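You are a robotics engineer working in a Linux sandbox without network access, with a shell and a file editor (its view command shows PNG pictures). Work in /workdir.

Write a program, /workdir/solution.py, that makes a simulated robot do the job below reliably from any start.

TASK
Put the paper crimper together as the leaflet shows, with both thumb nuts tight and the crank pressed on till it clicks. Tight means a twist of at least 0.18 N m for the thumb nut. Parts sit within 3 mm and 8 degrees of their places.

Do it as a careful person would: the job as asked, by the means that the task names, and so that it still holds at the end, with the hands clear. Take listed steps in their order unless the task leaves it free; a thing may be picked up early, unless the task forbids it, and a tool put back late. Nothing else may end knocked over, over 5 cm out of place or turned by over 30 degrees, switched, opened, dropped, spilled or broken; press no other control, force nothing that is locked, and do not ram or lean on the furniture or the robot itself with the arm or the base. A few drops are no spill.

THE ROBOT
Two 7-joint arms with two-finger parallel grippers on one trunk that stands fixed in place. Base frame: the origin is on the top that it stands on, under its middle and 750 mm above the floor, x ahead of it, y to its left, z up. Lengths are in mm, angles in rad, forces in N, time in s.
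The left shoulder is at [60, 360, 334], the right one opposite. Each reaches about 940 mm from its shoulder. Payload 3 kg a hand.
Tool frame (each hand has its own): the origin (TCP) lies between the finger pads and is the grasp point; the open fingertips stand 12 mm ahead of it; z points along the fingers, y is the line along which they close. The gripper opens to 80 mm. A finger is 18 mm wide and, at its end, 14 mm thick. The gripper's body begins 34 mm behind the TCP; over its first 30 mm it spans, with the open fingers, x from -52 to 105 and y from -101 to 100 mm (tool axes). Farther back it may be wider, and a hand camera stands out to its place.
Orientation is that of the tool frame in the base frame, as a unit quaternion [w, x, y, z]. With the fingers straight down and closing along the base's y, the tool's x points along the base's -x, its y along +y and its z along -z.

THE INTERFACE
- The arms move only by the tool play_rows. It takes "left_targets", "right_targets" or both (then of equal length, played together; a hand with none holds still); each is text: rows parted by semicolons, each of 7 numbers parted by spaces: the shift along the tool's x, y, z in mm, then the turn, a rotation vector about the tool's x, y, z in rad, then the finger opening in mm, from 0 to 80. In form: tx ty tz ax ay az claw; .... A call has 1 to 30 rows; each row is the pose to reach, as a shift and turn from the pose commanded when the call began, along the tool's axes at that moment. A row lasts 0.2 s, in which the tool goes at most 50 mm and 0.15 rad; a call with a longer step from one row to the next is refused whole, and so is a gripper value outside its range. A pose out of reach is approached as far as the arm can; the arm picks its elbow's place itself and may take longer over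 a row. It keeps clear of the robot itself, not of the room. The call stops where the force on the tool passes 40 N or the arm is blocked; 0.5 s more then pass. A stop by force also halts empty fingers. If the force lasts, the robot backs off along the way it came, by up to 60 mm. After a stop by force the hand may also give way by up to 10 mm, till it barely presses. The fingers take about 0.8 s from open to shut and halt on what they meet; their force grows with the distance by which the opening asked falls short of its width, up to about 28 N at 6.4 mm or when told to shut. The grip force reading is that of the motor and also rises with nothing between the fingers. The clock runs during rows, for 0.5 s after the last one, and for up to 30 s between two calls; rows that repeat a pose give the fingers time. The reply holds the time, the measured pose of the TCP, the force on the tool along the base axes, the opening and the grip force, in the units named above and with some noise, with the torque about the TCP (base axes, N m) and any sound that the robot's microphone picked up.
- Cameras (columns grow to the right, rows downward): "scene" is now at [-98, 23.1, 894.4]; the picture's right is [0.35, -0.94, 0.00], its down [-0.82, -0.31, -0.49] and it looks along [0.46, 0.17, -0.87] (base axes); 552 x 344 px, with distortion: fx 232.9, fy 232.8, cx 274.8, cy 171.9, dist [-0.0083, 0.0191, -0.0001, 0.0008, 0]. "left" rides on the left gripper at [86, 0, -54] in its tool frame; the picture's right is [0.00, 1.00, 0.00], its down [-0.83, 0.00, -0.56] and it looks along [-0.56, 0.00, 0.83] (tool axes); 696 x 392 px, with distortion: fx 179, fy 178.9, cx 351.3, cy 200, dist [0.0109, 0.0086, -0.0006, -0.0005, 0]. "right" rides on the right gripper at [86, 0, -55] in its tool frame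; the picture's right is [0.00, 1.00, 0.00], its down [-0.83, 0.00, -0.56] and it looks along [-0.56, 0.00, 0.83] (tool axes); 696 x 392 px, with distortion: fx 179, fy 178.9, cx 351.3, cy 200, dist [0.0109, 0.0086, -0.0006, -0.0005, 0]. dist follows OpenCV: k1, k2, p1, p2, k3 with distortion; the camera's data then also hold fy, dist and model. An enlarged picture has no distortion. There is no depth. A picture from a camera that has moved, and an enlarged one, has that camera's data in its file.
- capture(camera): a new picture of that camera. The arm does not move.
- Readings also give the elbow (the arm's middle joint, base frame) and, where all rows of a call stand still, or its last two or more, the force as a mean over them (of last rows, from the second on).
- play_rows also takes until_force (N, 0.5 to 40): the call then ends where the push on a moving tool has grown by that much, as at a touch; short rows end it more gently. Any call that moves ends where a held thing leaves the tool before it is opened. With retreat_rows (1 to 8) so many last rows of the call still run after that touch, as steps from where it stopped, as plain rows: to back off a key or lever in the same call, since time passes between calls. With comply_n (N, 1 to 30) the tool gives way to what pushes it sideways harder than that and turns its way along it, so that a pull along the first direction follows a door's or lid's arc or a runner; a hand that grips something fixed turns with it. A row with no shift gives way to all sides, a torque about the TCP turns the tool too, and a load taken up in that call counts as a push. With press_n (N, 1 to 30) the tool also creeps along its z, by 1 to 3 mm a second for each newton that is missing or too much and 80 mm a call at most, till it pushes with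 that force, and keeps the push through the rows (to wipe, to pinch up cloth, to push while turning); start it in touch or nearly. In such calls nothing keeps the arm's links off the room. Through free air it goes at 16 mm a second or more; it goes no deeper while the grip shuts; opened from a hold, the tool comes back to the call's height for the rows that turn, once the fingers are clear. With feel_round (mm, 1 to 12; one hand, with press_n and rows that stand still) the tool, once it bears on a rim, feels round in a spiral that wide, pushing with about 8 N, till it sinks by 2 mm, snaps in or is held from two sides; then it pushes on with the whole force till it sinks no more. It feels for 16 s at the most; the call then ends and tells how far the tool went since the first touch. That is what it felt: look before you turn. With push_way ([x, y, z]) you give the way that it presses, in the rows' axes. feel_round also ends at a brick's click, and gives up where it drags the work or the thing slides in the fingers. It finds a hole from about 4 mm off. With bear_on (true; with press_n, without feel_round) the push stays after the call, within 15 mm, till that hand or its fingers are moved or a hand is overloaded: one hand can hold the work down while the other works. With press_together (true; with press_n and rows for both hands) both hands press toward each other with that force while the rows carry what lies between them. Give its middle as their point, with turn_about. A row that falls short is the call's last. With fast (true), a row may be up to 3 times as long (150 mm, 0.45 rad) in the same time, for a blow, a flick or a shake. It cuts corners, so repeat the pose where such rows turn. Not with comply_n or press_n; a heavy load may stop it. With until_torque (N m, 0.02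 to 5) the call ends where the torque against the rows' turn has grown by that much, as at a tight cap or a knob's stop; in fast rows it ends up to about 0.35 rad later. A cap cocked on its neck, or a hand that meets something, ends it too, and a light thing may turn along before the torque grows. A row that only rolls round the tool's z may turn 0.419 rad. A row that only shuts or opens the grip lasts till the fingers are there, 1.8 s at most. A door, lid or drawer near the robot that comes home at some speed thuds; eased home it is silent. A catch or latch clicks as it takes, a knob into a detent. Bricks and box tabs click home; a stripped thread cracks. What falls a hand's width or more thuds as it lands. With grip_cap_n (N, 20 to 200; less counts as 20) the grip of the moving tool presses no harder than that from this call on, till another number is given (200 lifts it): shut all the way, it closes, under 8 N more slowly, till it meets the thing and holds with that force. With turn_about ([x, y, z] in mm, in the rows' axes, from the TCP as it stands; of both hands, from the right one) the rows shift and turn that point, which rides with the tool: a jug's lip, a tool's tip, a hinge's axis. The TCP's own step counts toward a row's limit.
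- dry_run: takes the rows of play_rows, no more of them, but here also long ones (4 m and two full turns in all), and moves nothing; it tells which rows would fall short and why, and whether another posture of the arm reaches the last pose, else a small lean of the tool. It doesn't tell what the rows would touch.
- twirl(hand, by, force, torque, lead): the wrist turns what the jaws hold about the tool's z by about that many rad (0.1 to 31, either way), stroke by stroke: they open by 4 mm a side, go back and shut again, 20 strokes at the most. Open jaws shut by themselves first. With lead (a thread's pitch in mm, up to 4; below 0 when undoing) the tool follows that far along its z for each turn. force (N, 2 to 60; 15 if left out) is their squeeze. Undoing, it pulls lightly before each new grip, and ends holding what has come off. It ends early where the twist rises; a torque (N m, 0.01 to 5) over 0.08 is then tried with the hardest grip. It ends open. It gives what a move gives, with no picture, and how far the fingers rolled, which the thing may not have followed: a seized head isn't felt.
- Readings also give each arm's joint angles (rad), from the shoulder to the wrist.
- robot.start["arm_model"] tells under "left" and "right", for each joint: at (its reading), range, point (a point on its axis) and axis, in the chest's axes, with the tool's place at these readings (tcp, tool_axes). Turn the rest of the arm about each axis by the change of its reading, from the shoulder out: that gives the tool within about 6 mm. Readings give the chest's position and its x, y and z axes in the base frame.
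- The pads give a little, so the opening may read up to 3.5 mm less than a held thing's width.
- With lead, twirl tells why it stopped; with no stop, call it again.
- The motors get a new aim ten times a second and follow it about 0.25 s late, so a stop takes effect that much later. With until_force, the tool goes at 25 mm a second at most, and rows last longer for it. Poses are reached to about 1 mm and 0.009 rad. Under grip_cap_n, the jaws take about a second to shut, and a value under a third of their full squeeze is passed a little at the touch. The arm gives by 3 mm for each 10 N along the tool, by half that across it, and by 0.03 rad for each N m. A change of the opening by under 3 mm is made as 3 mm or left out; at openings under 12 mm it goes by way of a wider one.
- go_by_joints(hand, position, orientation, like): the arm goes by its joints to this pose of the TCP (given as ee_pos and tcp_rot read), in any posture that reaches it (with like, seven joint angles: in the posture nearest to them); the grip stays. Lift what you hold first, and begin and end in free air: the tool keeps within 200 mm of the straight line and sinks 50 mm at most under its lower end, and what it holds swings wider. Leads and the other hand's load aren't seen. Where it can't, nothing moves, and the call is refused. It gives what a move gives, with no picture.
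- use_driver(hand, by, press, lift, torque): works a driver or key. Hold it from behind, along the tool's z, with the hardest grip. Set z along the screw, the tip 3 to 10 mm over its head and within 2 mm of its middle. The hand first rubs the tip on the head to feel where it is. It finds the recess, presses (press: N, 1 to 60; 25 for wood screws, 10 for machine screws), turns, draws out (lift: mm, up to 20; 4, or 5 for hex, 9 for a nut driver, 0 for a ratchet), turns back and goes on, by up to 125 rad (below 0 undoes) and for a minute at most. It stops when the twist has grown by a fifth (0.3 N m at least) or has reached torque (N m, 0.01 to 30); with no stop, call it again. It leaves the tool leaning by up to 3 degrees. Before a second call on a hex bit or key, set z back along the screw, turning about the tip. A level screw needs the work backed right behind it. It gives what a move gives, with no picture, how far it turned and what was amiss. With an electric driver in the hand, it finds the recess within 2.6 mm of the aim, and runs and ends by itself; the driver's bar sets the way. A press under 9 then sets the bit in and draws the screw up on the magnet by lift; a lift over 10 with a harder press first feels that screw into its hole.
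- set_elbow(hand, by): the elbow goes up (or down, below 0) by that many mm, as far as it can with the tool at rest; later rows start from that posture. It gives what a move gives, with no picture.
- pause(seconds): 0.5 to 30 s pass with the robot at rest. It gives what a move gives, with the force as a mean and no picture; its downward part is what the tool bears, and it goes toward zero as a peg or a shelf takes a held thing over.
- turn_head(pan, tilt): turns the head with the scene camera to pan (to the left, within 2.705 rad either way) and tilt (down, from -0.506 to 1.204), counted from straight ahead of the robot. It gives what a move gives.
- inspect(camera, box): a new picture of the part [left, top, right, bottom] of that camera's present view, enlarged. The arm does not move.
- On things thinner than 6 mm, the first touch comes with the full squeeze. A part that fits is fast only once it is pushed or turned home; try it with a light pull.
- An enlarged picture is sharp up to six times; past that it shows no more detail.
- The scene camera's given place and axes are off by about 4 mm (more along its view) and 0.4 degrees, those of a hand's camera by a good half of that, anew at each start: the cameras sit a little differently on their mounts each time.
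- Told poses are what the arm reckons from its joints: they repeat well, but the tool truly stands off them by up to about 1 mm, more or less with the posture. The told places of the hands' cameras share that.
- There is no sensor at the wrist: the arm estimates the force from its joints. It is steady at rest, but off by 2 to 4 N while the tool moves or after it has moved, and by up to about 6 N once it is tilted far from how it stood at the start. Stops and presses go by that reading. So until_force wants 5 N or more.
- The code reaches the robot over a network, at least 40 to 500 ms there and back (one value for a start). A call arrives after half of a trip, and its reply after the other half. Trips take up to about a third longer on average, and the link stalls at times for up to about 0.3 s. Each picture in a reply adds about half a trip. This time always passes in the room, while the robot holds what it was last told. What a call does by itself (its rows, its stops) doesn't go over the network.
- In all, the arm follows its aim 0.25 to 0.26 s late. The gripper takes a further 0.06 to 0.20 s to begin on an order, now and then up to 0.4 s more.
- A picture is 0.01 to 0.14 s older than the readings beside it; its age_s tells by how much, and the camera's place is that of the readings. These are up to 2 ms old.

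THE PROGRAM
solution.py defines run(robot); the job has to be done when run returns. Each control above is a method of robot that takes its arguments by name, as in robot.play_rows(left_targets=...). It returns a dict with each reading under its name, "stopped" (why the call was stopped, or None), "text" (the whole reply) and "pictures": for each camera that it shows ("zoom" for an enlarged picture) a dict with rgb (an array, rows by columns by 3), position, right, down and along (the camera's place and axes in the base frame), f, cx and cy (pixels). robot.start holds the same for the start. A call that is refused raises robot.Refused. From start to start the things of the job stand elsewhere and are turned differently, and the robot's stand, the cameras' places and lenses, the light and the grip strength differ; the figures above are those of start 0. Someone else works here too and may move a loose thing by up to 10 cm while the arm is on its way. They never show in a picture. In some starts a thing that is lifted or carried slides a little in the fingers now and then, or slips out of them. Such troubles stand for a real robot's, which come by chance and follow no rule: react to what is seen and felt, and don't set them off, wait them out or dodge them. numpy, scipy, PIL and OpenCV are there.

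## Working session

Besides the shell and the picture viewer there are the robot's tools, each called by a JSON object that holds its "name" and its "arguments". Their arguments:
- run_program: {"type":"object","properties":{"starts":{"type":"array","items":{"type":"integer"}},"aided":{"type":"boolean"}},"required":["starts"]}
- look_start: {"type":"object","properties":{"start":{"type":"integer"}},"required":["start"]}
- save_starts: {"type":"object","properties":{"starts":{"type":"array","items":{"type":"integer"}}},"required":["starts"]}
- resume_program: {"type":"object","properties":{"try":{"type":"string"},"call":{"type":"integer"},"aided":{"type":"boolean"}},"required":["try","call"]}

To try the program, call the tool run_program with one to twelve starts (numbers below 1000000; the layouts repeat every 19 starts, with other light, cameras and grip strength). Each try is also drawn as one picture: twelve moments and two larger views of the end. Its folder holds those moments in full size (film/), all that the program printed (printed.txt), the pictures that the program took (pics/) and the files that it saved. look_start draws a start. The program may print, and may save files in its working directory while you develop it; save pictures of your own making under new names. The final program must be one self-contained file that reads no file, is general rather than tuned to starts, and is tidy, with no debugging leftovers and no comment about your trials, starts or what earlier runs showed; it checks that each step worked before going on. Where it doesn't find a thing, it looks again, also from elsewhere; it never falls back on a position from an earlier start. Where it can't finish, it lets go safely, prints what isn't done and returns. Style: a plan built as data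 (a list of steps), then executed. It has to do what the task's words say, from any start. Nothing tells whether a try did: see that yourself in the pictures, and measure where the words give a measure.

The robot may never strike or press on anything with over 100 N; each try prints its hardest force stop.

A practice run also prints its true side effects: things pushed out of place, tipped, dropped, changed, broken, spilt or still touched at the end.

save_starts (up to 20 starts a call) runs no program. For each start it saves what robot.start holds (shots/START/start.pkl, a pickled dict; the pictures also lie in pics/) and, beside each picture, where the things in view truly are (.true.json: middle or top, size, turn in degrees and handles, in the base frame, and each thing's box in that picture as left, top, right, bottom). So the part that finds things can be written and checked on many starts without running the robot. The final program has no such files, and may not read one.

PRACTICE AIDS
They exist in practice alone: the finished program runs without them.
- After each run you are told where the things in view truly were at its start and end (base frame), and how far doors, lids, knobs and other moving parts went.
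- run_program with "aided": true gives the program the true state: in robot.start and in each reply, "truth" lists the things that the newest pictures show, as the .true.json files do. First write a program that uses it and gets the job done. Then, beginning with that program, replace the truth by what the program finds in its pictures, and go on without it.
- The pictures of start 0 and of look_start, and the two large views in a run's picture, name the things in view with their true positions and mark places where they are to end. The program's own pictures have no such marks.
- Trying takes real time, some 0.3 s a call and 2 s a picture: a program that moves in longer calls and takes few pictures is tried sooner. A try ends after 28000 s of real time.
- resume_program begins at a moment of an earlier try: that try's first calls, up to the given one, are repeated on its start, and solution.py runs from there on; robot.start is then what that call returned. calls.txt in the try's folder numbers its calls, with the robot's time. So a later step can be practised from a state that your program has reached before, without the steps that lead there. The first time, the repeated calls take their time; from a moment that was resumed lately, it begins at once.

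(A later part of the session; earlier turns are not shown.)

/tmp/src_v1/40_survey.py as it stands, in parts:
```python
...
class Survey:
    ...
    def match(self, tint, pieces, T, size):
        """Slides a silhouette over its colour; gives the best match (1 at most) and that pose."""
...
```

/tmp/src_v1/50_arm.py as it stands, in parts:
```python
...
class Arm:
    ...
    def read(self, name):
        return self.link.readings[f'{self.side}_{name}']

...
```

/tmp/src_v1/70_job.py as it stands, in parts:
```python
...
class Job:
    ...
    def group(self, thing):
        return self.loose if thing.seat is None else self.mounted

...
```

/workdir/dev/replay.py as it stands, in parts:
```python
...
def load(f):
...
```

```bash
cd /workdir; cat src/50_arm.py; sed -n 1,330p src/70_job.py
```

```text
# ---------------------------------------------------------------- the robot

class Setback(Exception):
    """Something went wrong that a new look and a new attempt may mend."""


class Link:
    """The robot's controls and its newest readings."""

    def __init__(self, robot):
        self.robot, self.readings, self.sounds = robot, robot.start, []

    def call(self, control, **arguments):
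        try:
            reply = getattr(self.robot, control)(**arguments)
        except self.robot.Refused as refusal:
            raise Setback(f'{control} was refused: {refusal}') from None
        if 'left_ee_pos' in reply:
            self.readings = reply
        self.sounds += [text for text in reply['text'].splitlines() if text.startswith('heard')]
        return reply


class Camera:
    def __init__(self, link, name):
        picture = link.readings['pictures'][name]
        self.link, self.name = link, name
        self.f, self.centre = picture['f'], np.array([picture['cx'], picture['cy']])
        self.size = np.array(picture['rgb'].shape[1::-1])
        self.offset, self.mount_error = np.zeros(3), np.eye(4)

    def enlarge(self, place, points, margin):
        """A view that frames the points, with the camera at that place."""
        local = carry(inv(place), points)
        depth = np.maximum(local[:, 2:], 10)
        pixels = self.f * local[:, :2] / depth + self.centre
        spare = margin * self.f / depth.mean()
        low, high = pixels.min(0) - spare, pixels.max(0) + spare
        half = self.size / 2 * np.clip(((high - low) / self.size).max(), 1 / 6, 1)
        middle = np.clip((low + high) / 2, half, self.size - half)
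        box = [int(round(edge)) for edge in (*(middle - half), *(middle + half))]
        reply = self.link.call('inspect', camera=self.name, box=box)
        return View(reply['pictures']['zoom'], self.offset, self.mount_error)


JOINT_MARGINS = np.array([0.5, 0.4, 0.5, 0.25, 0.5, 0.4, 0.6])


class Chain:
    """Kinematics of one arm, for many postures at once."""

    def __init__(self, start, side):
        model = start['arm_model'][side]
        chest = pose(start['chest position'], np.array(start['chest axes']).T)
        self.at = np.array(model['at'])
        self.low, self.high = np.array(model['range']).T
        self.points = carry(chest, model['point'])
        axes = np.array(model['axis']) @ chest[:3, :3].T
        self.axes = axes / norm(axes, axis=1)[:, None]
        self.skews = np.array([np.cross(np.eye(3), axis) for axis in self.axes])
        tool = Rotation.from_matrix(np.array(model['tool_axes']).T).as_matrix()
        self.tool = chest @ pose(model['tcp'], tool)

    def forward(self, q):
        """Tool poses, and a point on each joint's axis and that axis."""
        T = np.tile(np.eye(4), (len(q), 1, 1))
        points, axes = np.empty((2, len(q), 7, 3))
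        for i, skew in enumerate(self.skews):
            R = T[:, :3, :3]
            points[:, i], axes[:, i] = R @ self.points[i] + T[:, :3, 3], R @ self.axes[i]
            angle = (q[:, i] - self.at[i])[:, None, None]
            R = R @ (np.eye(3) + np.sin(angle) * skew + (1 - np.cos(angle)) * (skew @ skew))
            T[:, :3, :3], T[:, :3, 3] = R, points[:, i] - R @ self.points[i]
        return T @ self.tool, points, axes

    def solve(self, goals, q, rounds=45):
        """Postures near q that reach the goals, and what share of the margins they keep (or -1)."""
        middle, half = (self.low + self.high) / 2, (self.high - self.low) / 2
        for left in range(rounds, 0, -1):
            T, points, axes = self.forward(q)
            turns = Rotation.from_matrix(goals[:, :3, :3] @ T[:, :3, :3].transpose(0, 2, 1))
            error = np.c_[(goals - T)[:, :3, 3] / 300, turns.as_rotvec()]
            Jt = np.concatenate([np.cross(axes, T[:, None, :3, 3] - points) / 300, axes], 2)
            J = Jt.transpose(0, 2, 1)
            u = (q - middle) / half
            ease = -0.25 * (left > 6) * (u ** 5 + u * [0, 0, 0.5, 0, 0, 0, 0])
            rest = error[..., None] - J @ ease[..., None]
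            step = ease + (Jt @ np.linalg.solve(J @ Jt + 1e-3 * np.eye(6), rest))[..., 0]
            step *= 0.4 / np.maximum(np.abs(step).max(1, keepdims=True), 0.4)
            q = np.clip(q + step, self.low, self.high)
        room = (np.minimum(q - self.low, self.high - q) / JOINT_MARGINS).min(1)
        return q, np.where(np.abs(error).max(1) < 0.004, room, -1.0)

    def stages(self, start, end):
        """The postures in which to stop while the joints turn steadily from one to another.

        Where the tool would stray far from the straight line, the robot takes a way of its own.
        """
        between = np.linspace(start, end, 17)
        points = self.forward(between)[0][:, :3, 3]
        astray = cdist(points, np.linspace(points[0], points[-1], 17)).min(1).max()
        if astray < 160 and points[:, 2].min() > points[::16, 2].min() - 35:
            return [end]
        return self.stages(start, between[8]) + self.stages(between[8], end)


def rows_text(rows):
    return ';'.join(' '.join(f'{value:.4f}' for value in row) for row in rows)


class Arm:
    """One arm, its hand's camera, and the thing that it holds.

    That is the `load`, at `hold` in the tool frame; `taken_from` is the pose in which it lay.
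    Rows count from the pose last commanded, so that pose is kept in `aim`.
    """

    def __init__(self, link, side):
        self.link, self.side = link, side
        self.chain, self.camera = Chain(link.readings, side), Camera(link, side)
        self.mount = inv(self.tool) @ camera_pose(link.readings['pictures'][side])
        self.aim, self.opening = self.tool, 80
        self.load = self.hold = self.taken_from = None

    def read(self, name):
        return self.link.readings[f'{self.side}_{name}']

    @property
    def tool(self):
        w, *xyz = self.read('tcp_rot')
        return pose(self.read('ee_pos') + self.camera.offset,
                    Rotation.from_quat([*xyz, w]).as_matrix())

    @property
    def posture(self):
        return np.array(self.read('joint angles'))

    @property
    def twist_felt(self):
        """The torque against a roll about the tool's z."""
        return -np.dot(self.read('torque'), self.tool[:3, 2])

    @property
    def parked(self):
        return np.abs(self.posture - PARKED).max() < 0.35

    def settle(self, reply, aim):
        """Takes in a move's reply; tells whether the move ran to its end."""
        complete = not reply['stopped'] and 'out of reach' not in reply['text']
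        lag = untwist(inv(self.tool) @ aim)
        most = np.repeat([0.7, 0.006], 3) * (1 if norm(self.read('ft_force')) < 6 else 10)
        self.aim = self.tool @ twist(np.clip(lag, -most, most) * complete)
        if self.load:
            self.load.pose = self.tool @ self.hold
            if self.read('width') < 4:
                lost, self.load = self.load, None
                raise Setback(f'the {lost.kind} is no longer in the hand')
        return complete

    def play(self, rows, **options):
        reply = self.link.call('play_rows', **{f'{self.side}_targets': rows_text(rows)}, **options)
        self.opening = rows[-1][6]
        complete = self.settle(reply, self.aim @ twist(np.array(rows[-1][:6])))
        if 'press_n' in options:
            self.aim = self.tool
        return complete

    def move(self, goal, step=45, **options):
        """Goes straight to the goal, by so many mm a row; tells whether it got there."""
        while True:
            way = untwist(inv(self.aim) @ goal)
            if abs(way[5]) > 0.3 and norm(way[:3]) < 1 and norm(way[3:5]) < 0.01:
                return self.roll(way[5], **options)
            count = max(1, int(np.ceil(max(norm(way[:3]) / step, norm(way[3:]) / 0.14))))
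            rows = [[*way * k / count, self.opening] for k in range(1, min(count, 30) + 1)]
            if not self.play(rows, **options):
                return False
            if count <= 30:
                return True

    def can_move(self, goal):
        rows = rows_text([[*untwist(inv(self.aim) @ goal), self.opening]])
        reply = self.link.call('dry_run', **{f'{self.side}_targets': rows})
        return 'would fall short' not in reply['text']

    def roll(self, angle, advance=0.0, **options):
        """Turns about the tool's z and advances along it."""
        count = int(np.ceil(abs(angle) / 0.41))
        return self.play([[0, 0, advance * k / count, 0, 0, angle * k / count, self.opening]
                          for k in range(1, count + 1)], **options)

    def set_fingers(self, opening):
        self.play([[0, 0, 0, 0, 0, 0, opening]] * 2)
        return self.read('width')

    def go(self, posture, goal=None):
        """Goes by the joints to a posture, and tells whether it got there.

        The goal, if given, is the tool's exact pose in that posture.
        """
        goal = self.chain.forward(np.array([posture]))[0][0] if goal is None else goal
        *xyz, w = Rotation.from_matrix(goal[:3, :3]).as_quat().tolist()
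        try:
            reply = self.link.call('go_by_joints', hand=self.side, like=list(map(float, posture)),
                                   position=(goal[:3, 3] - self.camera.offset).tolist(),
                                   orientation=[w, *xyz])
        except Setback:
            return self.glide(posture) and self.move(goal)
        if not self.settle(reply, goal):
            raise Setback(f'the {self.side} arm was stopped on its way')
        return True

    def glide(self, posture):
        """Takes the tool along the same way in rows, which may pass nearer to the other arm."""
        count = int(np.abs(posture - self.posture).sum() / 0.01) + 2
        poses = self.chain.forward(np.linspace(self.posture, posture, count))[0]
        poses = shift(*self.camera.offset) @ poses
        steps = np.array([untwist(inv(a) @ b) for a, b in zip(poses, poses[1:])])
        shares = np.maximum(norm(steps[:, :3], axis=1) / 32, norm(steps[:, 3:], axis=1) / 0.11)
        marks = poses[1:][np.diff(shares.cumsum().astype(int), append=-1) != 0]
        for leg in np.array_split(marks, len(marks) // 16 + 1):
            if not self.play([[*untwist(inv(self.aim) @ T), self.opening] for T in leg]):
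                return False
        return True

    def look(self, points, margin):
        view = self.camera.enlarge(self.tool @ self.mount, points, margin)
        view.screens = [(finger_shape(round(self.read('width'), 1)), self.tool)]
        view.screens += [tuple(self.load)] if self.load else []
        return view


def folded(swing, roll=0.0):
    """A posture with the hand high up and near the shoulder."""
    return np.array([swing, -0.6, 0, 2.42, 0, 1.32, roll])


PARKED = np.array([-2.55, -0.2, 0, 2.15, 0, 1.6, 0])


# ---------------------------------------------------------------- the job

ATTEMPTS = 4
CHANGE_OF_ARM, DETOUR = 0.25, 4.0
NUT_WIDTH, NUT_OPENING, HUB_WIDTH = 27, 36, 18
TOUCH = 10
THREAD_PITCH, NUT_SEAT, STROKE = 1.25, 62.5, 3.8
TIGHT = 0.3
CRANK_TOP, CRANK_PUSHES = 26.0, (33, 38)
MISHAPS = Setback, ValueError, IndexError    # the last two come of searches that find nothing

Grasp = namedtuple('Grasp', 'cost arm way grip tool place direct')


class Job:
    def __init__(self, robot):
        self.link = Link(robot)
        self.scene = Camera(self.link, 'scene')
        self.arms = {side: Arm(self.link, side) for side in ('left', 'right')}
        self.base, self.loose, self.mounted = None, [], []
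        self.shunned, self.detours = [], []     # ways and grips that have not worked
        self.misseen = []                       # things that a close look has not found

    # -------- what is where

    @property
    def things(self):
        return ([self.base] if self.base else []) + self.loose + self.mounted

    def group(self, thing):
        return self.loose if thing.seat is None else self.mounted

    def missing(self):
        kinds = list(INVENTORY)
        for thing in self.things:
            kinds.remove(thing.kind)
        return kinds

    def mounted_at(self, kind, x):
        there = (t for t in self.mounted if t.kind == kind and abs(t.seat[0, 3] - x) < 20)
        return next(there, None)

    def assembly(self):
        """The base, flat on the table, with all that is on it."""
        return Thing('base', upright(shift(z=-self.base.pose[2, 3]) @ self.base.pose),
                     Assembly(self.mounted))

    def place_base(self, T):
        self.base.pose = T
        for thing in self.mounted:
            thing.pose = T @ thing.seat

    def survey(self):
        """Finds the base and all that is loose: with the scene camera, then with the hands'.

        What the scene camera has shown twice in vain is left to the hands' cameras.
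        """
        for arm in self.arms.values():
            self.park(arm)
        self.link.call('turn_head', pan=0.0, tilt=1.15)
        place = camera_pose(self.link.call('capture', camera='scene')['pictures']['scene'])
        patches = [rectangle(x - 110, x + 110, y - 195, y + 195, 0, 2)[:, :3]
                   for x in (200, 380) for y in (320, 30, -260)]
        former = self.assembly() if self.base else None
        mirages = [a for a, b in combinations(self.misseen, 2) if norm(a.middle - b.middle) < 10]
        leaflets = [thing for thing in self.loose if thing.kind == 'leaflet']
        self.base, self.loose = None, []
        try:
            self.take_stock([self.scene.enlarge(place, p, 15) for p in patches], former, mirages)
            if 'leaflet' in self.missing():
                self.loose += leaflets
            for arm, y in zip(self.arms.values(), (-40, 40)):
                if self.missing():
                    self.travel(arm, way_to_look(self.room(arm), (260, y, 0), (), height=290))
                    self.take_stock([arm.look(patch, 15) for patch in patches], former)
            if self.base is None:
                raise Setback('the base is not to be seen')
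        finally:
            if former and self.base is None:
                self.base = Thing('base', former.pose)

    def take_stock(self, views, former, mirages=()):
        survey = Survey(views)
        if self.base is None:
            found = survey.find('base', [], like=former)
            if found is None:
                return
            self.base = Thing('base', found.pose)
            way = 1 if former else survey.pinker_end(found.pose)
            self.place_base(found.pose @ turn('z', 0 if way > 0 else 180))
        for thing in [*self.things, *mirages]:
            survey.cover(thing)
        for kind in self.missing():
            thing = survey.find(kind, self.things)
            if thing:
                seat = inv(self.base.pose) @ thing.pose
                if kind in PARTS and (np.abs(seat[:2, 3]) < (POST_X + 10, 10)).all():
                    thing.seat, thing.rivals = seat, [*thing.rivals, shift(z=8)]
                self.group(thing).append(thing)
                survey.cover(thing)

    def calibrate(self, side):
        """Measures, on the bare base, how the hand's camera sits and how far the others are off."""
        arm, base = self.arms[side], self.base
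        way = way_to_look(self.room(arm), base.pose[:3, 3], (75, 150), height=125)
        if not self.travel(arm, way, 70):
            raise Setback(f'the {side} arm does not get to the base')
        arm.camera.mount_error, views = np.eye(4), []
        for roll in (0, 75, 75):
            arm.move(arm.aim @ turn('z', roll))
            views.append(arm.look(base.skin, 14))
        pad_view = arm.look(carry(arm.tool, finger_shape(70).edges[:, :3]), 6)
        pads, pad_view.screens = pad_view.screens[0], []
        surveyed = base.pose
        arm.camera.mount_error, T = fit_mount(views, surveyed, pad_view, pads)
        if support(views, BASE_CIRCLES, T) < 0.5 or support([pad_view], *pads) < 0.3:
            raise Setback(f'the {side} camera could not be calibrated')
        arm.camera.offset[2] -= T[2, 3]
        arm.aim = shift(z=-T[2, 3]) @ arm.aim
        base.pose = upright(shift(z=-T[2, 3]) @ T)
        correction = (base.pose - surveyed)[:3, 3] * [1, 1, 0]
        self.scene.offset += correction
        for thing in self.loose:
            thing.pose = pose(correction) @ thing.pose

    def glances(self, arm, points, margin):
        """Two views of the points from well apart; the hand ends where it began."""
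        here = arm.aim
        changes = [turn('z', 70), turn('z', -70), turn('z', 45), turn('z', -45),
                   shift(y=55, z=-15), shift(y=-55, z=-15), shift(z=-50)]
        paths = [[here @ twist(untwist(change) / 2), here @ change] for change in changes]
        way = self.room(arm).best(paths, arm.read('width'), np.array([0, 0, 0.6, 0.6, 1, 1, 3]),
                                  seeds=[arm.posture])
        views = []
        if way is not NO_WAY:
            arm.move(way.goal)
            views.append(arm.look(points, margin))
            arm.move(here)
        return views + [arm.look(points, margin)]

    def measure_base(self, arm):
        """Looks at the base from where the hand is, and gives those views."""
        views = self.glances(arm, np.vstack([t.skin for t in [self.base, *self.mounted]]), 6)
        whole = self.assembly()
        if not locate(views, whole, self.loose):
            raise Setback('the base is not where it was')
        self.place_base(whole.pose)
        return views

    def tip_offset(self, views, x, top):
        """How far the tip of the post or shaft at x stands from where the base's pose puts it."""
        expected = self.base.pose @ shift(x, 0, top)
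        T = fit(views, TIP, expected, [1, 1, 0.5, 0.01, 0.01, 0.01], reach=1.5)
        return (T - expected)[:2, 3] * (support(views, TIP, T) > 0.5)

    def hover_near(self, thing, arms=None):
        """Brings the handiest of the arms over a thing, with its fingers out of the view."""
        for _ in range(ATTEMPTS):
            arm, way = self.easiest(lambda arm: way_to_look(self.room(arm), thing.middle, ()), arms)
            if self.travel(arm, way, 70):
                return arm
        raise Setback(f'no hand gets near the {thing.kind}')

    def examine(self, arm, thing):
        """Measures a thing, and the loose ones that lie next to it, from close by."""
        self.hover_near(thing, [arm])
        near = [t for t in thing.neighbours(self.loose, gap=25) if t.kind not in SLABS]
        views = self.glances(arm, np.vstack([t.skin for t in [thing, *near]]), 20)
        if not locate(views, thing, self.things):
            self.misseen.append(thing)
            raise Setback(f'the {thing.kind} is not where it was seen')
        for other in near:
            locate(views, other, self.things)

    def still_there(self, arm, thing):
        """Whether one more look shows a thing where it was measured."""
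        view, around = arm.look(thing.skin, 12), thing.neighbours(self.things)
        T = fit([view], *thing, [4, 4, 0.1, 0.1, 0.1, 1], around)
        ray = thing.middle - view.pose[:3, 3]
        across = norm(np.cross((T - thing.pose)[:3, 3], ray)) / norm(ray)
        return across < 2.2 and support([view], thing.shape, T, around) > 0.35

    def measure_hold(self, arm):
        """Looks how the load sits in the fingers.

        It may have slid down, now or when lifted; the crank may also swivel about its knob.
        """
        thing, axes = arm.load, arm.tool[:3, :3]
        view = arm.look(thing.skin, 10)
        view.screens.pop()
        ups = UP, thing.pose[:3, :3] @ arm.taken_from[2, :3]
        places = [pose(-slide * up) @ thing.pose for slide, up in product(range(0, 16, 3), ups)]
        if thing.kind == 'crank':
            places += [thing.pose @ shift(KNOB_X) @ turn('z', swivel) @ shift(-KNOB_X)
                       for swivel in range(-30, 31, 6)]
        starts = [pose(side * axes @ (2, 0, 1.5)) @ T for T, side in product(places, (0, 1, -1))]
        fits = [fit([view], thing.shape, T, [3, 0.5, 3, 1, 10, 5], reach=reach, axes=axes)
                for T, reach in product(starts, (2, 5))]
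        T = max(fits, key=lambda T: support([view], thing.shape, T)
                - 0.003 * norm(untwist(inv(thing.pose) @ T) * [1, 1, 1, 0, 0, 60]))
        if support([view], thing.shape, T) < LIKELY:
            raise Setback(f'the {thing.kind} does not sit in the fingers as it should')
        thing.pose, arm.hold = T, inv(arm.tool) @ T

    # -------- getting about

    def other(self, arm):
        return next(other for other in self.arms.values() if other is not arm)

    def room(self, arm, but=None):
        return Room(arm, self.other(arm), [t for t in self.things if t is not but], self.shunned)

    def rise(self, arm, height=CARRY_HEIGHT):
        """Lifts the fingers and their load straight up, to that height at least."""
        points = carry(arm.aim, hand_shape(round(arm.opening)).skin)
        lowest = min(points[:, 2].min(), arm.load.skin[:, 2].min() if arm.load else np.inf)
        if lowest < height - 2:
            arm.move(shift(z=height - lowest) @ arm.aim, step=25)

    def park(self, arm):
        if arm.parked:
            return
        if self.base is None:
            self.rise(arm, 330)
            aside = arm.go(folded(-0.9))
        else:
            aside = any(self.follow(arm, folded(-0.9)) for _ in range(ATTEMPTS))
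        if not (aside and arm.go(PARKED)):
            raise Setback(f'the {arm.side} arm cannot be parked')

    def follow(self, arm, posture, goal=None):
        """Takes a clear route to a posture, and tells whether the arm got there.

        An arm that gets stuck beside the other one is drawn back toward the middle of the table.
        """
        vias = self.room(arm).route(arm.posture, posture, arm.read('width'))
        if vias is not None and all(map(arm.go, vias)) and arm.go(posture, goal):
            return True
        self.rise(arm)
        inward = (320 - arm.aim[0, 3], -arm.aim[1, 3], 0)
        arm.move(pose(np.clip(inward, -80, 80)) @ arm.aim, step=5, until_force=TOUCH)
        return False

    def travel(self, arm, way, opening=None):
        """Takes the arm to where a way is entered; a way that it cannot get to is shunned."""
        if way is NO_WAY:
            raise Setback(f'the {arm.side} arm finds no way')
        self.park(self.other(arm))
        if arm.parked:
            arm.go(folded(-0.6))
        if opening is not None and abs(opening - arm.opening) > 2:
            arm.set_fingers(opening)
        self.shunned.append((arm.side, way.goal))
        arrived = self.follow(arm, way.posture, way.goal)
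        if arrived:
            self.shunned.pop()
        else:
            self.follow(arm, folded(0))
        return arrived

    def reachable(self, arm, way, goal):
        """Asks the robot itself; a way that it turns down is shunned from then on."""
        if arm.can_move(goal):
            return True
        self.shunned.append((arm.side, way.goal))
        return False

    def easiest(self, find_way, arms=None):
        """The arm whose way is the easier one, and that way; the arm at work is preferred."""
        ways = [(arm, find_way(arm)) for arm in arms or self.arms.values()]
        return min(ways, key=lambda entry: entry[1].cost + CHANGE_OF_ARM * entry[0].parked)

    # -------- handling the parts

    def seats(self, kind, x):
        part, idler = PARTS[kind], self.mounted_at('idler roller', -PIN_X)
        phase = part.phase - (heading(idler.seat) if kind == 'drive roller' and idler else 0)
        seat = self.base.pose @ shift(x, 0, part.seat) @ turn('z', phase)
        return [seat @ spin for spin in part.spins]

    def choose_grasp(self, thing, x):
        """The grasp that suits both the picking and the seating at x best, or None.

        A grasp with which the thing cannot be seated will do for moving it to a better spot.
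        """
        rooms = {arm: self.room(arm, but=thing) for arm in self.arms.values()}
        options = [(held_by.cost + CHANGE_OF_ARM * arm.parked, held_by, arm)
                   for held_by, arm in product(PARTS[thing.kind].grips, rooms)]
        choice = None
        for cost, held_by, arm in sorted(options, key=lambda option: option[0]):
            least = choice.cost if choice else np.inf
            if cost + 0.3 > least:
                break
            way, tool, place = way_to_pick(rooms[arm], thing, held_by)
            if cost + way.cost < least:
                seating, _ = way_to_seat(rooms[arm], thing.kind, inv(held_by.tool), held_by.width,
                                         self.seats(thing.kind, x))
                hand = carry(held_by.tool, hand_shape(round(held_by.width)).skin)
                can_be_stood_up = hand[:, 2].min() > FLOOR_GAP
                detour = DETOUR * (1 if can_be_stood_up or thing.kind == 'crank' else 1.5)
                tried = sum(held_by is other for other in self.detours)
                cost += way.cost + min(seating.cost, detour) + tried
                if cost < least:
                    choice = Grasp(cost, arm, way, held_by, tool, place, seating.cost < detour)
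        return choice

    def pick(self, thing, x):
        """Takes up a loose thing that is to go on the base at x, and gives the grasp."""
        seen_by = None
        for _ in range(2 * ATTEMPTS):
            grasp = self.choose_grasp(thing, x)
            arm = grasp.arm if grasp else self.arms['right' if thing.middle[1] > 0 else 'left']
            if arm is not seen_by:
                self.examine(arm, thing)
                seen_by = arm
                continue
            if grasp is None:
                self.nudge(arm, thing, x)
                seen_by = None
                continue
            if not self.travel(arm, grasp.way, grasp.grip.width + FINGER_PLAY):
                continue
            if not self.still_there(arm, thing):
                seen_by = None
            elif self.reachable(arm, grasp.way, grasp.tool):
                self.take(thing, grasp)
                return grasp
        raise Setback(f'the {thing.kind} could not be approached')
```

```bash
cd /workdir; sed -n 330,709p src/70_job.py
```

```text
        raise Setback(f'the {thing.kind} could not be approached')

    def close_in(self, arm, tool, free):
        """Advances along the fingers to a pose; the last mm, from `free` on, by touch."""
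        arm.move(tool @ shift(z=-free))
        arm.move(tool, step=4.5, until_force=TOUCH)
        if norm((arm.tool - tool)[:3, 3]) > 2.5:
            raise Setback('the fingers met something on their way')

    def take(self, thing, grasp):
        arm, uncant = grasp.arm, turn('x', -grasp.grip.cant)
        self.close_in(arm, grasp.tool, 55)
        if not -4 < arm.set_fingers(0) - grasp.grip.width < 2.5 + abs(grasp.grip.cant):
            raise Setback(f'the fingers did not close on the {thing.kind}')
        self.group(thing).remove(thing)
        arm.load, arm.taken_from, seat, thing.seat = thing, grasp.place, thing.seat, None
        self.link.sounds.clear()
        arm.hold = inv(arm.tool @ uncant) @ grasp.place
        arm.hold[1, 3] = inv(grasp.grip.tool)[1, 3]
        if seat is None:
            arm.move(shift(z=20) @ arm.aim, step=8)
        elif not self.comes_off(arm):
            self.let_go(arm, self.base.pose @ seat)
            raise Setback(f'the {thing.kind} is caught on the base')
        self.rise(arm)

    def comes_off(self, arm):
        """Draws the load off the base with a light pull; one that is caught stays where it is."""
        here = arm.aim
        if arm.move(shift(z=20) @ here, step=2, until_force=TOUCH):
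            return True
        arm.move(here)
        return False

    def let_go(self, arm, seat=None):
        """Opens the fingers a little and draws them back; the load may drop onto a seat."""
        thing, arm.load = arm.load, None
        if thing and seat is not None:
            thing.rivals, thing.pose = [inv(seat) @ thing.pose], seat
            thing.seat, thing.placed = inv(self.base.pose) @ seat, False
        if thing:
            self.group(thing).append(thing)
        if arm.opening == 0 and arm.read('width') > 4:
            arm.set_fingers(arm.read('width') + FINGER_PLAY + 2)
        if arm.tool[2, 3] < CARRY_HEIGHT + 20:
            arm.move(arm.aim @ shift(z=-25), step=12)
            self.rise(arm)

    def most_promising(self, room, paths, opening, kind, places, x):
        """The way among the paths that leaves a part best placed for going on the base at x."""
        crowding = room.crowding(np.array([carry(T, SHAPES[kind].middle) for T in places]))
        costs, judged = np.array([lean(T) for T in places]) / 30 + crowding.clip(0) / 15, set()
        for _ in range(25):
            way = room.best(paths, opening, costs)
            if way is NO_WAY or x is None or way.index in judged:
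                break
            judged.add(way.index)
            then = self.choose_grasp(Thing(kind, places[way.index]), x)
            costs[way.index] += then.cost if then else 30
            if then and then.direct and then.cost < DETOUR:
                break
        return way

    def nudge(self, arm, thing, x):
        """Pushes a thing that no grasp reaches to a freer place."""
        room, nearest = self.room(arm, but=thing), min(thing.middle[0], MAST_SHADOW) - 1
        free = [(path, places[-1]) for path, places in shoves(self.room(arm), thing)
                if all(room.fits(thing.shape, T) for T in places)
                and carry(places[-1], thing.shape.middle)[0] > nearest]
        if not free:
            raise Setback(f'no grasp reaches the {thing.kind}')
        paths, places = zip(*free)
        self.group(thing).remove(thing)
        way = self.most_promising(room, paths, 0, thing.kind, places, x)
        self.group(thing).append(thing)
        if self.travel(arm, way, 0):
            end, _, start, *_ = paths[way.index]
            if arm.move(start, step=4.5, until_force=TOUCH):
                arm.move(end, step=4, until_force=TOUCH)
                thing.pose = places[way.index]
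                arm.move(pose(0.1 * (start - end)[:3, 3]) @ arm.aim)
            self.rise(arm)

    def set_aside(self, arm, x=None):
        """Puts the load on a free spot, if it can on one from which it will go on the base at x.

        The bridge needs much room, so it may also go back to where it lay.
        """
        self.rise(arm)
        thing, room = arm.load, self.room(arm)
        across = np.r_[0, 0, 0, inv(arm.hold)[:3, 1]]
        tilted = [twist(np.radians(tilt) * across) for tilt in PARTS[thing.kind].tilts]
        rests = resting_places(room, thing, tilted + [arm.taken_from])
        if thing.kind == 'bridge' and x is None and arm.taken_from[2, 3] < CRADLE_TOP + 10:
            rests.append(arm.taken_from)
        if not rests:
            raise Setback(f'there is no room to put the {thing.kind} down')
        opening = arm.read('width') + FINGER_PLAY
        releases = [room.over_floor(rest @ inv(arm.hold), opening, 6) for rest in rests]
        paths = [[T, T @ shift(z=-25), shift(z=CARRY_HEIGHT) @ T] for T in releases]
        way = self.most_promising(room, paths, opening, thing.kind, rests, x)
        if not self.travel(arm, way):
            raise Setback(f'the {thing.kind} cannot be put down')
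        rest = paths[way.index][0]
        arm.move(shift(z=25) @ rest, step=15)
        arm.move(shift(z=-1) @ rest, step=2, until_force=TOUCH)
        self.let_go(arm)

    def lower(self, arm, release):
        """Threads the load onto its pin or post; tells whether it went on far enough to let go."""
        part = PARTS[arm.load.kind]

        def down_to(height, **options):
            arm.move(shift(z=height - release[2, 3]) @ release @ inv(arm.hold), **options)
            return arm.load.pose[2, 3] < height + 1.2

        down_to(CARRY_HEIGHT - 5)
        down_to(part.contact + 3, step=20)
        for _ in range(2):
            entry = max(part.contact - 7, release[2, 3])
            free = arm.load.pose[2, 3] < entry + 1.2 or down_to(entry, step=1.2, until_force=TOUCH)
            if free and down_to(release[2, 3], step=2.5, until_force=TOUCH):
                return True
            blocked = arm.load.pose[2, 3]
            if blocked < part.guided:
                return True
            down, spiral = -UP @ arm.tool[:3, :3], 1 if blocked < part.contact - 4 else 2.5
            arm.play([[0] * 7] * 2, press_n=9, push_way=down.tolist(), feel_round=spiral)
            if arm.load.pose[2, 3] < max(part.guided, min(blocked - 2.5, release[2, 3] + 3.5)):
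                return True
            release = shift(*(arm.load.pose - release)[:2, 3]) @ release
        return False

    def seat(self, arm, x):
        """Puts the load on the base at x; tells whether this grip got it there."""
        kind, width = arm.load.kind, arm.read('width') + 1
        for _ in range(ATTEMPTS):
            way, release = way_to_seat(self.room(arm), kind, arm.hold, width, self.seats(kind, x))
            if way is NO_WAY:
                break
            if not self.travel(arm, way):
                continue
            views = self.measure_base(arm)
            self.measure_hold(arm)
            seat = min(self.seats(kind, x), key=lambda seat: norm((seat - release)[:3, :3]))
            braced = self.mounted_at('bridge', 0)
            off = self.tip_offset(views, x, PARTS[kind].contact) if braced else (0, 0)
            way, release = way_to_seat(self.room(arm), kind, arm.hold, width, [shift(*off) @ seat])
            if way is not NO_WAY and self.reachable(arm, way, release @ inv(arm.hold)):
                if self.lower(arm, release) or not self.comes_off(arm):
                    self.let_go(arm, seat)
                    return True
                self.rise(arm)
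        return False

    def seen_on_base(self, arm, thing):
        """Measures a mounted thing. One that was seen in place is given up at the second miss."""
        seen_before, thing.placed = thing.placed, False
        if locate(self.measure_base(arm), thing, self.things):
            thing.seat = inv(self.base.pose) @ thing.pose
            return True
        if not seen_before:
            self.mounted.remove(thing)
        return False

    def search_seat(self, kind, x):
        """Looks whether a part that shows nowhere else has dropped onto the pin or post at x."""
        part, thing = PARTS[kind], Thing(kind, self.seats(kind, x)[0])
        thing.seat = inv(self.base.pose) @ thing.pose
        thing.rivals = [shift(z=up) @ spin for up in span(-8, part.contact - part.seat, 6)
                        for spin in (part.spins if kind == 'crank' else part.spins[:1])]
        self.mounted.append(thing)
        if self.seen_on_base(self.hover_near(thing), thing) and not thing.centred_on(x):
            self.mounted.remove(thing)

    def in_place(self, arm, thing, x, below=None):
        """Whether a look shows the thing on its pin or post at x, and its foot below a height."""
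        if not self.seen_on_base(arm, thing):
            raise Setback(f'the {thing.kind} is not seen on the base')
        seat = thing.seat
        if thing.centred_on(x) and seat[2, 3] < PARTS[thing.kind].home:
            thing.seat, thing.placed = shift(x, 0, seat[2, 3]) @ turn('z', heading(seat)), True
        return thing.placed and (below is None or seat[2, 3] < below)

    def mount(self, kind, x):
        """Sees to it that a part of a kind sits on the base at x."""
        if kind in self.missing() and not self.mounted_at(kind, x):
            self.search_seat(kind, x)
        spares = [t for t in self.things if t.kind == kind and not t.placed]
        upright_first = min(spares, key=lambda t: lean(t.pose) > 20, default=None)
        thing = self.mounted_at(kind, x) or upright_first
        if thing is None:
            raise Setback(f'no {kind} is to be seen')
        if thing in self.mounted and not thing.placed:
            self.in_place(self.hover_near(thing), thing, x)
        if thing.placed:
            return
        for _ in range(ATTEMPTS):
            grasp = self.pick(thing, x)
            if not (grasp.direct and self.seat(grasp.arm, x)):
                self.detours.append(grasp.grip)
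                self.set_aside(grasp.arm, x)
            elif self.in_place(grasp.arm, thing, x):
                return
        raise Setback(f'the {kind} does not go on')

    # -------- working on the mounted parts

    def hover_over(self, thing, x, height, opening, azimuths, rolls=()):
        """Brings a hand over a mounted thing, ready to come down to that height on it and to roll.

        Gives the arm and the tool's pose at that height, by a new look.
        """
        def find_way(arm):
            grasps = [thing.pose @ downward((0, 0, height), azimuth) for azimuth in azimuths]
            paths = [[T @ turn('z', roll) for roll in (*rolls[::-1], 0)] + [shift(z=45) @ T]
                     for T in grasps]
            return self.room(arm, but=thing).best(paths, opening)

        for _ in range(ATTEMPTS):
            arm, way = self.easiest(find_way)
            if not self.travel(arm, way, opening):
                continue
            if not self.in_place(arm, thing, x):
                raise Setback(f'the {thing.kind} is no longer in its place')
            grasp = pose(thing.pose[:3, 3] + height * UP, way.goal[:3, :3])
            if self.reachable(arm, way, grasp):
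                return arm, grasp
        raise Setback(f'the {thing.kind} is out of reach')

    def regrip(self, arm, grasp, back):
        """Opens, rolls back by an angle to the grasp, and shuts again."""
        if back:
            arm.set_fingers(NUT_OPENING)
            arm.roll(-back)
        if norm(untwist(inv(arm.aim) @ grasp) * np.repeat([1, 60], 3)) > 0.8:
            arm.move(grasp)
        if arm.set_fingers(0) < NUT_WIDTH - 4:
            raise Setback('the fingers did not close on the thumb nut')

    def tighten(self, x):
        """Screws a nut down in strokes, then turns on in small steps till it is tight."""
        self.mount('thumb nut', x)
        nut, height = self.mounted_at('thumb nut', x), 17
        arm, grasp = self.hover_over(nut, x, height, NUT_OPENING,
                                     range(0, 360, 15), np.degrees(span(0, STROKE, 0.55))[1:])
        self.close_in(arm, grasp, 22)
        idle = arm.twist_felt
        to_go, rolled, tight, stops = nut.seat[2, 3] - NUT_SEAT, 0.0, False, 0
        for stroke in range(24):
            self.regrip(arm, grasp, rolled)
            advance = np.clip(to_go, 0, THREAD_PITCH * STROKE / (2 * np.pi))
            if stroke == 0 and to_go > 4:
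                arm.roll(STROKE, advance, press_n=6)
            elif stops >= (2 if to_go > 2 else 1):
                tight, stops = self.turn_tight(arm, idle), 0
            else:
                free = arm.roll(STROKE, advance, until_torque=0.25) and to_go > -1
                stops = 0 if free else stops + 1
            if tight:
                break
            rolled = np.radians((heading(grasp) - heading(arm.tool) + 20) % 360 - 20)
            advance = THREAD_PITCH * rolled / (2 * np.pi)
            grasp, to_go = shift(z=-np.clip(to_go, 0, advance)) @ grasp, to_go - advance
        self.let_go(arm)
        nut.rivals = [shift(z=up) for up in (4, 8)]
        nut.seat[2, 3] = NUT_SEAT
        if not self.in_place(arm, nut, x, NUT_SEAT + 1.5) or not tight:
            raise Setback('the thumb nut is not down and tight')

    def turn_tight(self, arm, idle):
        """Turns on in small steps; tells whether the nut is tight.

        It is when it holds a high twist for three steps, or till its knurl wedges the jaws apart.
        """
        twists, narrowest = [0.0, 0.0], arm.read('width')
        for _ in range(12):
            arm.roll(0.12)
            twists.append(arm.twist_felt - idle)
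            narrowest = min(narrowest, arm.read('width'))
            wedged = arm.read('width') > narrowest + 0.6
            if min(twists[-3:]) > TIGHT or wedged and max(twists[-2:]) > TIGHT:
                return True
        return False

    def press_crank(self):
        """Pushes on the hub with the shut fingers till the crank clicks."""
        self.mount('crank', PIN_X)
        crank, seat = self.mounted_at('crank', PIN_X), PARTS['crank'].seat
        arm, touch = self.hover_over(crank, PIN_X, CRANK_TOP + PAD_TIP, 0, (0, 180))
        for push in CRANK_PUSHES:
            if not self.clicked():
                arm.move(shift(z=4) @ touch, step=15)
                arm.move(shift(z=seat - crank.seat[2, 3] - 14) @ touch, step=0.8, until_force=push)
        arm.move(shift(z=45) @ touch, step=15)
        crank.rivals = [shift(z=seat - crank.seat[2, 3])]
        if not self.in_place(arm, crank, PIN_X, seat + 1.5) or not self.clicked():
            raise Setback('the crank has not clicked home')

    def clicked(self):
        return any(word in sound for sound in self.link.sounds for word in ('snap', 'click'))

    def aim_crank(self):
        """Turns the crank to where the leaflet shows it."""
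        self.mount('crank', PIN_X)
        if not self.clicked():
            self.press_crank()
        crank, opening = self.mounted_at('crank', PIN_X), HUB_WIDTH + FINGER_PLAY
        for _ in range(ATTEMPTS):
            roll = wrap(heading(crank.seat) - PARTS['crank'].phase)
            if abs(roll) < 3:
                return
            roll = np.clip(roll, -100, 100)
            arm, grasp = self.hover_over(crank, PIN_X, 24, opening, (0, 180), span(0, roll, 30)[1:])
            self.close_in(arm, grasp, 22)
            arm.set_fingers(0)
            arm.move(arm.aim @ turn('z', roll), until_torque=0.6)
            crank.seat = crank.seat @ turn('z', -roll)
            self.place_base(self.base.pose)
            self.let_go(arm)
            if not self.in_place(arm, crank, PIN_X, PARTS['crank'].seat + 1.5):
                raise Setback('the crank is no longer home')
        raise Setback('the crank does not turn')

    def clear_hands(self):
        for arm in self.arms.values():
            if arm.load:
                self.set_aside(arm)
            self.let_go(arm)
            self.park(arm)

    def persist(self, name, action, arguments):
        """Carries out a step; after a setback it clears the hands, looks again and tries anew.

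        When setbacks go on, a part that seemed to lie askew on the base is sought everywhere.
        """
        for attempt in range(2 * ATTEMPTS):
            try:
                if attempt:
                    self.clear_hands()
                    self.mounted = [t for t in self.mounted if t.placed or attempt < ATTEMPTS]
                    self.survey()
                action(self, *arguments)
                return True
            except MISHAPS as setback:
                print(f'{name}: {setback}')
        return False


PLAN = [
    ('find the parts', Job.survey),
    ('calibrate the left camera', Job.calibrate, 'left'),
    ('calibrate the right camera', Job.calibrate, 'right'),
    ('idler roller on the white pin', Job.mount, 'idler roller', -PIN_X),
    ('drive roller on the pink pin', Job.mount, 'drive roller', PIN_X),
    ('first sleeve on its post', Job.mount, 'sleeve', -POST_X),
    ('second sleeve on its post', Job.mount, 'sleeve', POST_X),
    ('bridge over the posts and shafts', Job.mount, 'bridge', 0.0),
    ('first thumb nut on its post', Job.mount, 'thumb nut', -POST_X),
    ('first thumb nut tight', Job.tighten, -POST_X),
    ('second thumb nut on its post', Job.mount, 'thumb nut', POST_X),
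    ('second thumb nut tight', Job.tighten, POST_X),
    ('crank on the drive shaft', Job.mount, 'crank', PIN_X),
    ('crank pressed till it clicks', Job.press_crank),
    ('crank turned as in the leaflet', Job.aim_crank),
    ('hands clear', Job.clear_hands),
]


def run(robot):
    job = Job(robot)
    for number, (name, action, *arguments) in enumerate(PLAN):
        if not job.persist(name, action, arguments):
            try:
                job.clear_hands()
            except MISHAPS as setback:
                print(f'hands clear: {setback}')
            print('Not done:', '; '.join(step[0] for step in PLAN[number:]))
            return
    print('The paper crimper is put together.')
```

```bash
cd /workdir; python3 - <<'E'
import glob,json,os,re
import numpy as np
for run in ['042_start103','042_start104','042_start107','043_start118','043_start119','043_start120','043_start122']:
    L=[l.split() for l in open(f'runs/{run}/calls.txt')]
    L=[(int(l[0]),float(l[1]),l[3]) for l in L if l and l[0].isdigit()]
    pics={}
    for f in glob.glob(f'runs/{run}/pics/*.json'):
        m=re.match(r'(\d+)_(\w+)\.json',os.path.basename(f))
        if m: pics[int(m.group(1))]=json.load(open(f))
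    print('==',run, open(f'runs/{run}/printed.txt').read().replace('\n',' | ')[:400])
    th=[i for i,l in enumerate(L) if l[2]=='turn_head'][1:]
    for i in th:
        s=''
        for n,t,name in L[max(0,i-18):i+1]:
            s+=f' {n}:{ {"play_rows":"p","go_by_joints":"G","inspect":"I","dry_run":"d","turn_head":"H"}.get(name,name)}@{t:.0f}'
            if n in pics: s+=str([int(v) for v in pics[n]['position']])
        print(s)
E
ls runs/043_start120/pics | head -20
```

```text
== 042_start103 bridge over the posts and shafts: the bridge is no longer in the hand | bridge over the posts and shafts: no grasp reaches the bridge | bridge over the posts and shafts: no grasp reaches the bridge | bridge over the posts and shafts: no grasp reaches the bridge | bridge over the posts and shafts: no grasp reaches the bridge | The paper crimper is put together. | 
 184:G@351 185:p@353 186:I@353 187:p@355 188:I@356 189:p@358 190:G@361 191:I@362 192:d@362[232, -69, 185] 193:p@364 194:p@367[288, 10, 186] 195:p@369[288, 10, 186] 196:p@370 197:p@372 198:p@374 199:G@378 200:G@380 201:G@384 202:H@385
 203:capture@386 204:I@386 205:I@387 206:I@388 207:I@388 208:I@389[234, -66, 165] 209:I@390 210:G@398[290, 13, 165] 211:p@400 212:G@402 213:G@406 214:p@408 215:I@408 216:p@410 217:I@410 218:G@419 219:G@421 220:G@425[373, 110, 175] 221:H@426
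 221:H@426 222:capture@427[284, 151, 174] 223:I@427 224:I@428 225:I@429 226:I@430[357, 109, 180] 227:I@430 228:I@431 229:G@439 230:G@441 231:G@445 232:p@447 233:I@447 234:p@449 235:I@449 236:G@458 237:G@460 238:G@464 239:H@465[-99, 0, 888]
 239:H@465[-99, 0, 888] 240:capture@466[-99, 0, 888] 241:I@466[-99, 0, 888] 242:I@467[-99, 0, 888] 243:I@468[-99, 0, 888] 244:I@469[-99, 0, 888] 245:I@470[-99, 0, 888] 246:I@470 247:G@478 248:G@480 249:G@484 250:p@485 251:I@486 252:p@488[382, 111, 175] 253:I@488 254:G@496[292, 152, 175] 255:G@499 256:G@502 257:H@504
 257:H@504 258:capture@504 259:I@505[-99, 0, 888] 260:I@506[-99, 0, 888] 261:I@506[-99, 0, 888] 262:I@507[-99, 0, 888] 263:I@508[-99, 0, 888] 264:I@509[-99, 0, 888] 265:G@516[-99, 0, 888] 266:G@518 267:G@522 268:p@524 269:I@524 270:p@526[381, 111, 176] 271:I@527 272:G@535[293, 152, 175] 273:G@537 274:G@541 275:H@542
== 042_start104 idler roller on the white pin: the idler roller is no longer in the hand | first thumb nut on its post: the thumb nut is no longer in the hand | The paper crimper is put together. | 
 44:I@63[289, -38, 179] 45:p@65 46:p@71[225, 44, 179] 47:G@72[225, 44, 179] 48:G@75 49:G@78 50:G@79 51:I@79[249, 266, 177] 52:d@79 53:p@80[194, 346, 197] 54:p@83 55:p@85 56:p@86 57:p@88 58:G@91 59:G@94 60:G@96 61:G@100 62:H@101[341, 336, 159]
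 303:p@482 304:I@482[377, 160, 174] 305:p@483 306:I@483[288, 201, 174] 307:p@485 308:G@486 309:I@486[335, 158, 178] 310:d@487 311:p@488 312:p@491 313:p@492 314:p@494 315:p@495 316:G@497 317:G@499 318:G@501 319:G@503[230, 16, 167] 320:G@506 321:H@508[308, -39, 168]
== 042_start107 first thumb nut on its post: the thumb nut is no longer in the hand | first thumb nut on its post: the thumb nut is no longer in the hand | The paper crimper is put together. | 
 220:G@312 221:p@314[373, 162, 178] 222:I@314 223:p@315[284, 203, 178] 224:I@316 225:p@318 226:G@319[358, 161, 182] 227:I@320 228:d@320 229:p@321 230:p@324 231:p@325 232:p@327 233:p@328 234:p@329 235:G@332 236:G@334[233, 11, 169] 237:G@337 238:H@338[312, -44, 169]
 249:G@353 250:p@354[233, 13, 168] 251:I@354 252:p@356[314, -43, 168] 253:I@356 254:p@358 255:G@362 256:I@362[415, -147, 168] 257:d@362 258:p@363[317, -156, 168] 259:p@367 260:p@368 261:p@370 262:p@371[361, -167, 172] 263:p@372 264:G@374 265:G@377 266:G@380 267:H@381
== 043_start118 first thumb nut on its post: the thumb nut is no longer in the hand | second thumb nut on its post: the thumb nut is no longer in the hand | second thumb nut on its post: the fingers did not close on the thumb nut | The paper crimper is put together. | 
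 221:G@309[358, 159, 181] 222:p@310 223:I@311 224:p@312 225:I@312 226:p@314 227:G@315 228:I@315 229:d@315 230:p@316 231:p@319[222, 5, 169] 232:p@320 233:p@322[299, -53, 169] 234:p@323[300, -53, 170] 235:p@324 236:G@327 237:G@329 238:G@332 239:H@333
 383:G@536 384:p@538 385:I@538 386:p@539 387:I@539 388:p@541 389:G@542 390:I@542 391:d@542 392:p@543 393:p@546 394:p@548 395:p@549 396:p@550 397:p@551 398:G@554 399:G@556 400:G@559 401:H@560
 412:G@574 413:G@575 414:p@577 415:I@577 416:p@578[276, 15, 170] 417:I@578 418:p@580[373, 39, 165] 419:G@581 420:I@581 421:d@581 422:p@582 423:p@585 424:p@586 425:p@588 426:p@589 427:G@592 428:G@594 429:G@597[229, -74, 169] 430:H@598
== 043_start119 second thumb nut on its post: the thumb nut is no longer in the hand | The paper crimper is put together. | 
 331:p@486 332:I@486 333:p@487 334:I@487 335:p@489 336:G@490 337:I@491 338:d@491 339:p@492 340:p@495 341:p@496 342:p@497 343:p@499 344:p@500 345:G@502 346:G@505 347:G@507 348:G@510 349:H@511
== 043_start120 second thumb nut on its post: the thumb nut is no longer in the hand | second thumb nut on its post: the thumb nut is no longer in the hand | second thumb nut on its post: the thumb nut is no longer in the hand | second thumb nut on its post: the thumb nut does not go on | The paper crimper is put together. | 
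 409:G@556 410:p@557 411:I@558 412:p@559 413:I@559 414:p@561 415:G@562 416:I@562 417:d@562 418:p@563 419:p@566 420:p@567 421:p@568 422:p@570 423:p@571 424:G@574 425:G@576 426:G@579 427:H@580
 439:p@596 440:I@596 441:p@598 442:I@598 443:p@600 444:G@602 445:I@602 446:d@602[219, 77, 168] 447:p@603 448:p@606[317, 91, 167] 449:p@607 450:p@608 451:p@610 452:G@611 453:p@612 454:G@614 455:G@617 456:G@620 457:H@621
 469:p@639 470:I@639 471:p@640 472:I@640 473:p@642 474:G@644 475:G@645[-100, 0, 888] 476:I@646[-100, 0, 888] 477:d@646[-100, 0, 888] 478:p@646[-100, 0, 888] 479:p@650[-100, 0, 888] 480:p@651[-100, 0, 888] 481:p@652[-100, 0, 888] 482:p@653 483:p@654 484:G@656 485:G@659 486:G@663 487:H@664[286, -1, 166]
 578:G@828 579:I@828 580:d@828 581:p@830 582:p@833 583:p@834[228, -161, 166] 584:p@835 585:p@836[319, -203, 166] 586:G@861 587:p@863 588:p@866[392, -272, 105] 589:p@867 590:p@868 591:p@870 592:p@871 593:G@874 594:G@878 595:G@881 596:H@882
== 043_start122 first thumb nut on its post: the thumb nut is no longer in the hand | first thumb nut on its post: the thumb nut is no longer in the hand | first thumb nut on its post: the thumb nut is not where it was seen | The paper crimper is put together. | 
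 228:I@346 229:p@347 230:I@348 231:p@350 232:p@354 233:p@355 234:I@355 235:d@355 236:p@356[236, -40, 168] 237:p@360 238:p@361 239:p@362[319, -89, 168] 240:p@364[319, -89, 168] 241:p@365 242:G@367 243:G@370 244:G@373 245:G@377 246:H@378
 259:p@398 260:I@398 261:p@399 262:I@399 263:p@402 264:G@404[292, -215, 164] 265:I@405 266:d@405[202, -257, 164] 267:p@406 268:p@409 269:p@410 270:p@412 271:p@413[277, -266, 187] 272:p@414 273:G@417 274:G@419 275:G@421 276:G@424 277:H@426
 302:p@461[226, -241, 170] 303:G@465 304:G@467 305:p@469[223, -165, 112] 306:p@472 307:p@473 308:p@475 309:p@476 310:p@479 311:G@482 312:p@483 313:I@483 314:p@485 315:I@485 316:p@494 317:G@497 318:G@499 319:G@503[-99, 0, 889] 320:H@504[-99, 0, 889]
000_left.json
000_left.png
000_right.json
000_right.png
000_scene.json
000_scene.png
010_scene.json
010_scene.png
011_zoom.json
011_zoom.png
012_zoom.json
012_zoom.png
013_zoom.json
013_zoom.png
014_zoom.json
014_zoom.png
015_zoom.json
015_zoom.png
016_zoom.json
016_zoom.png
```

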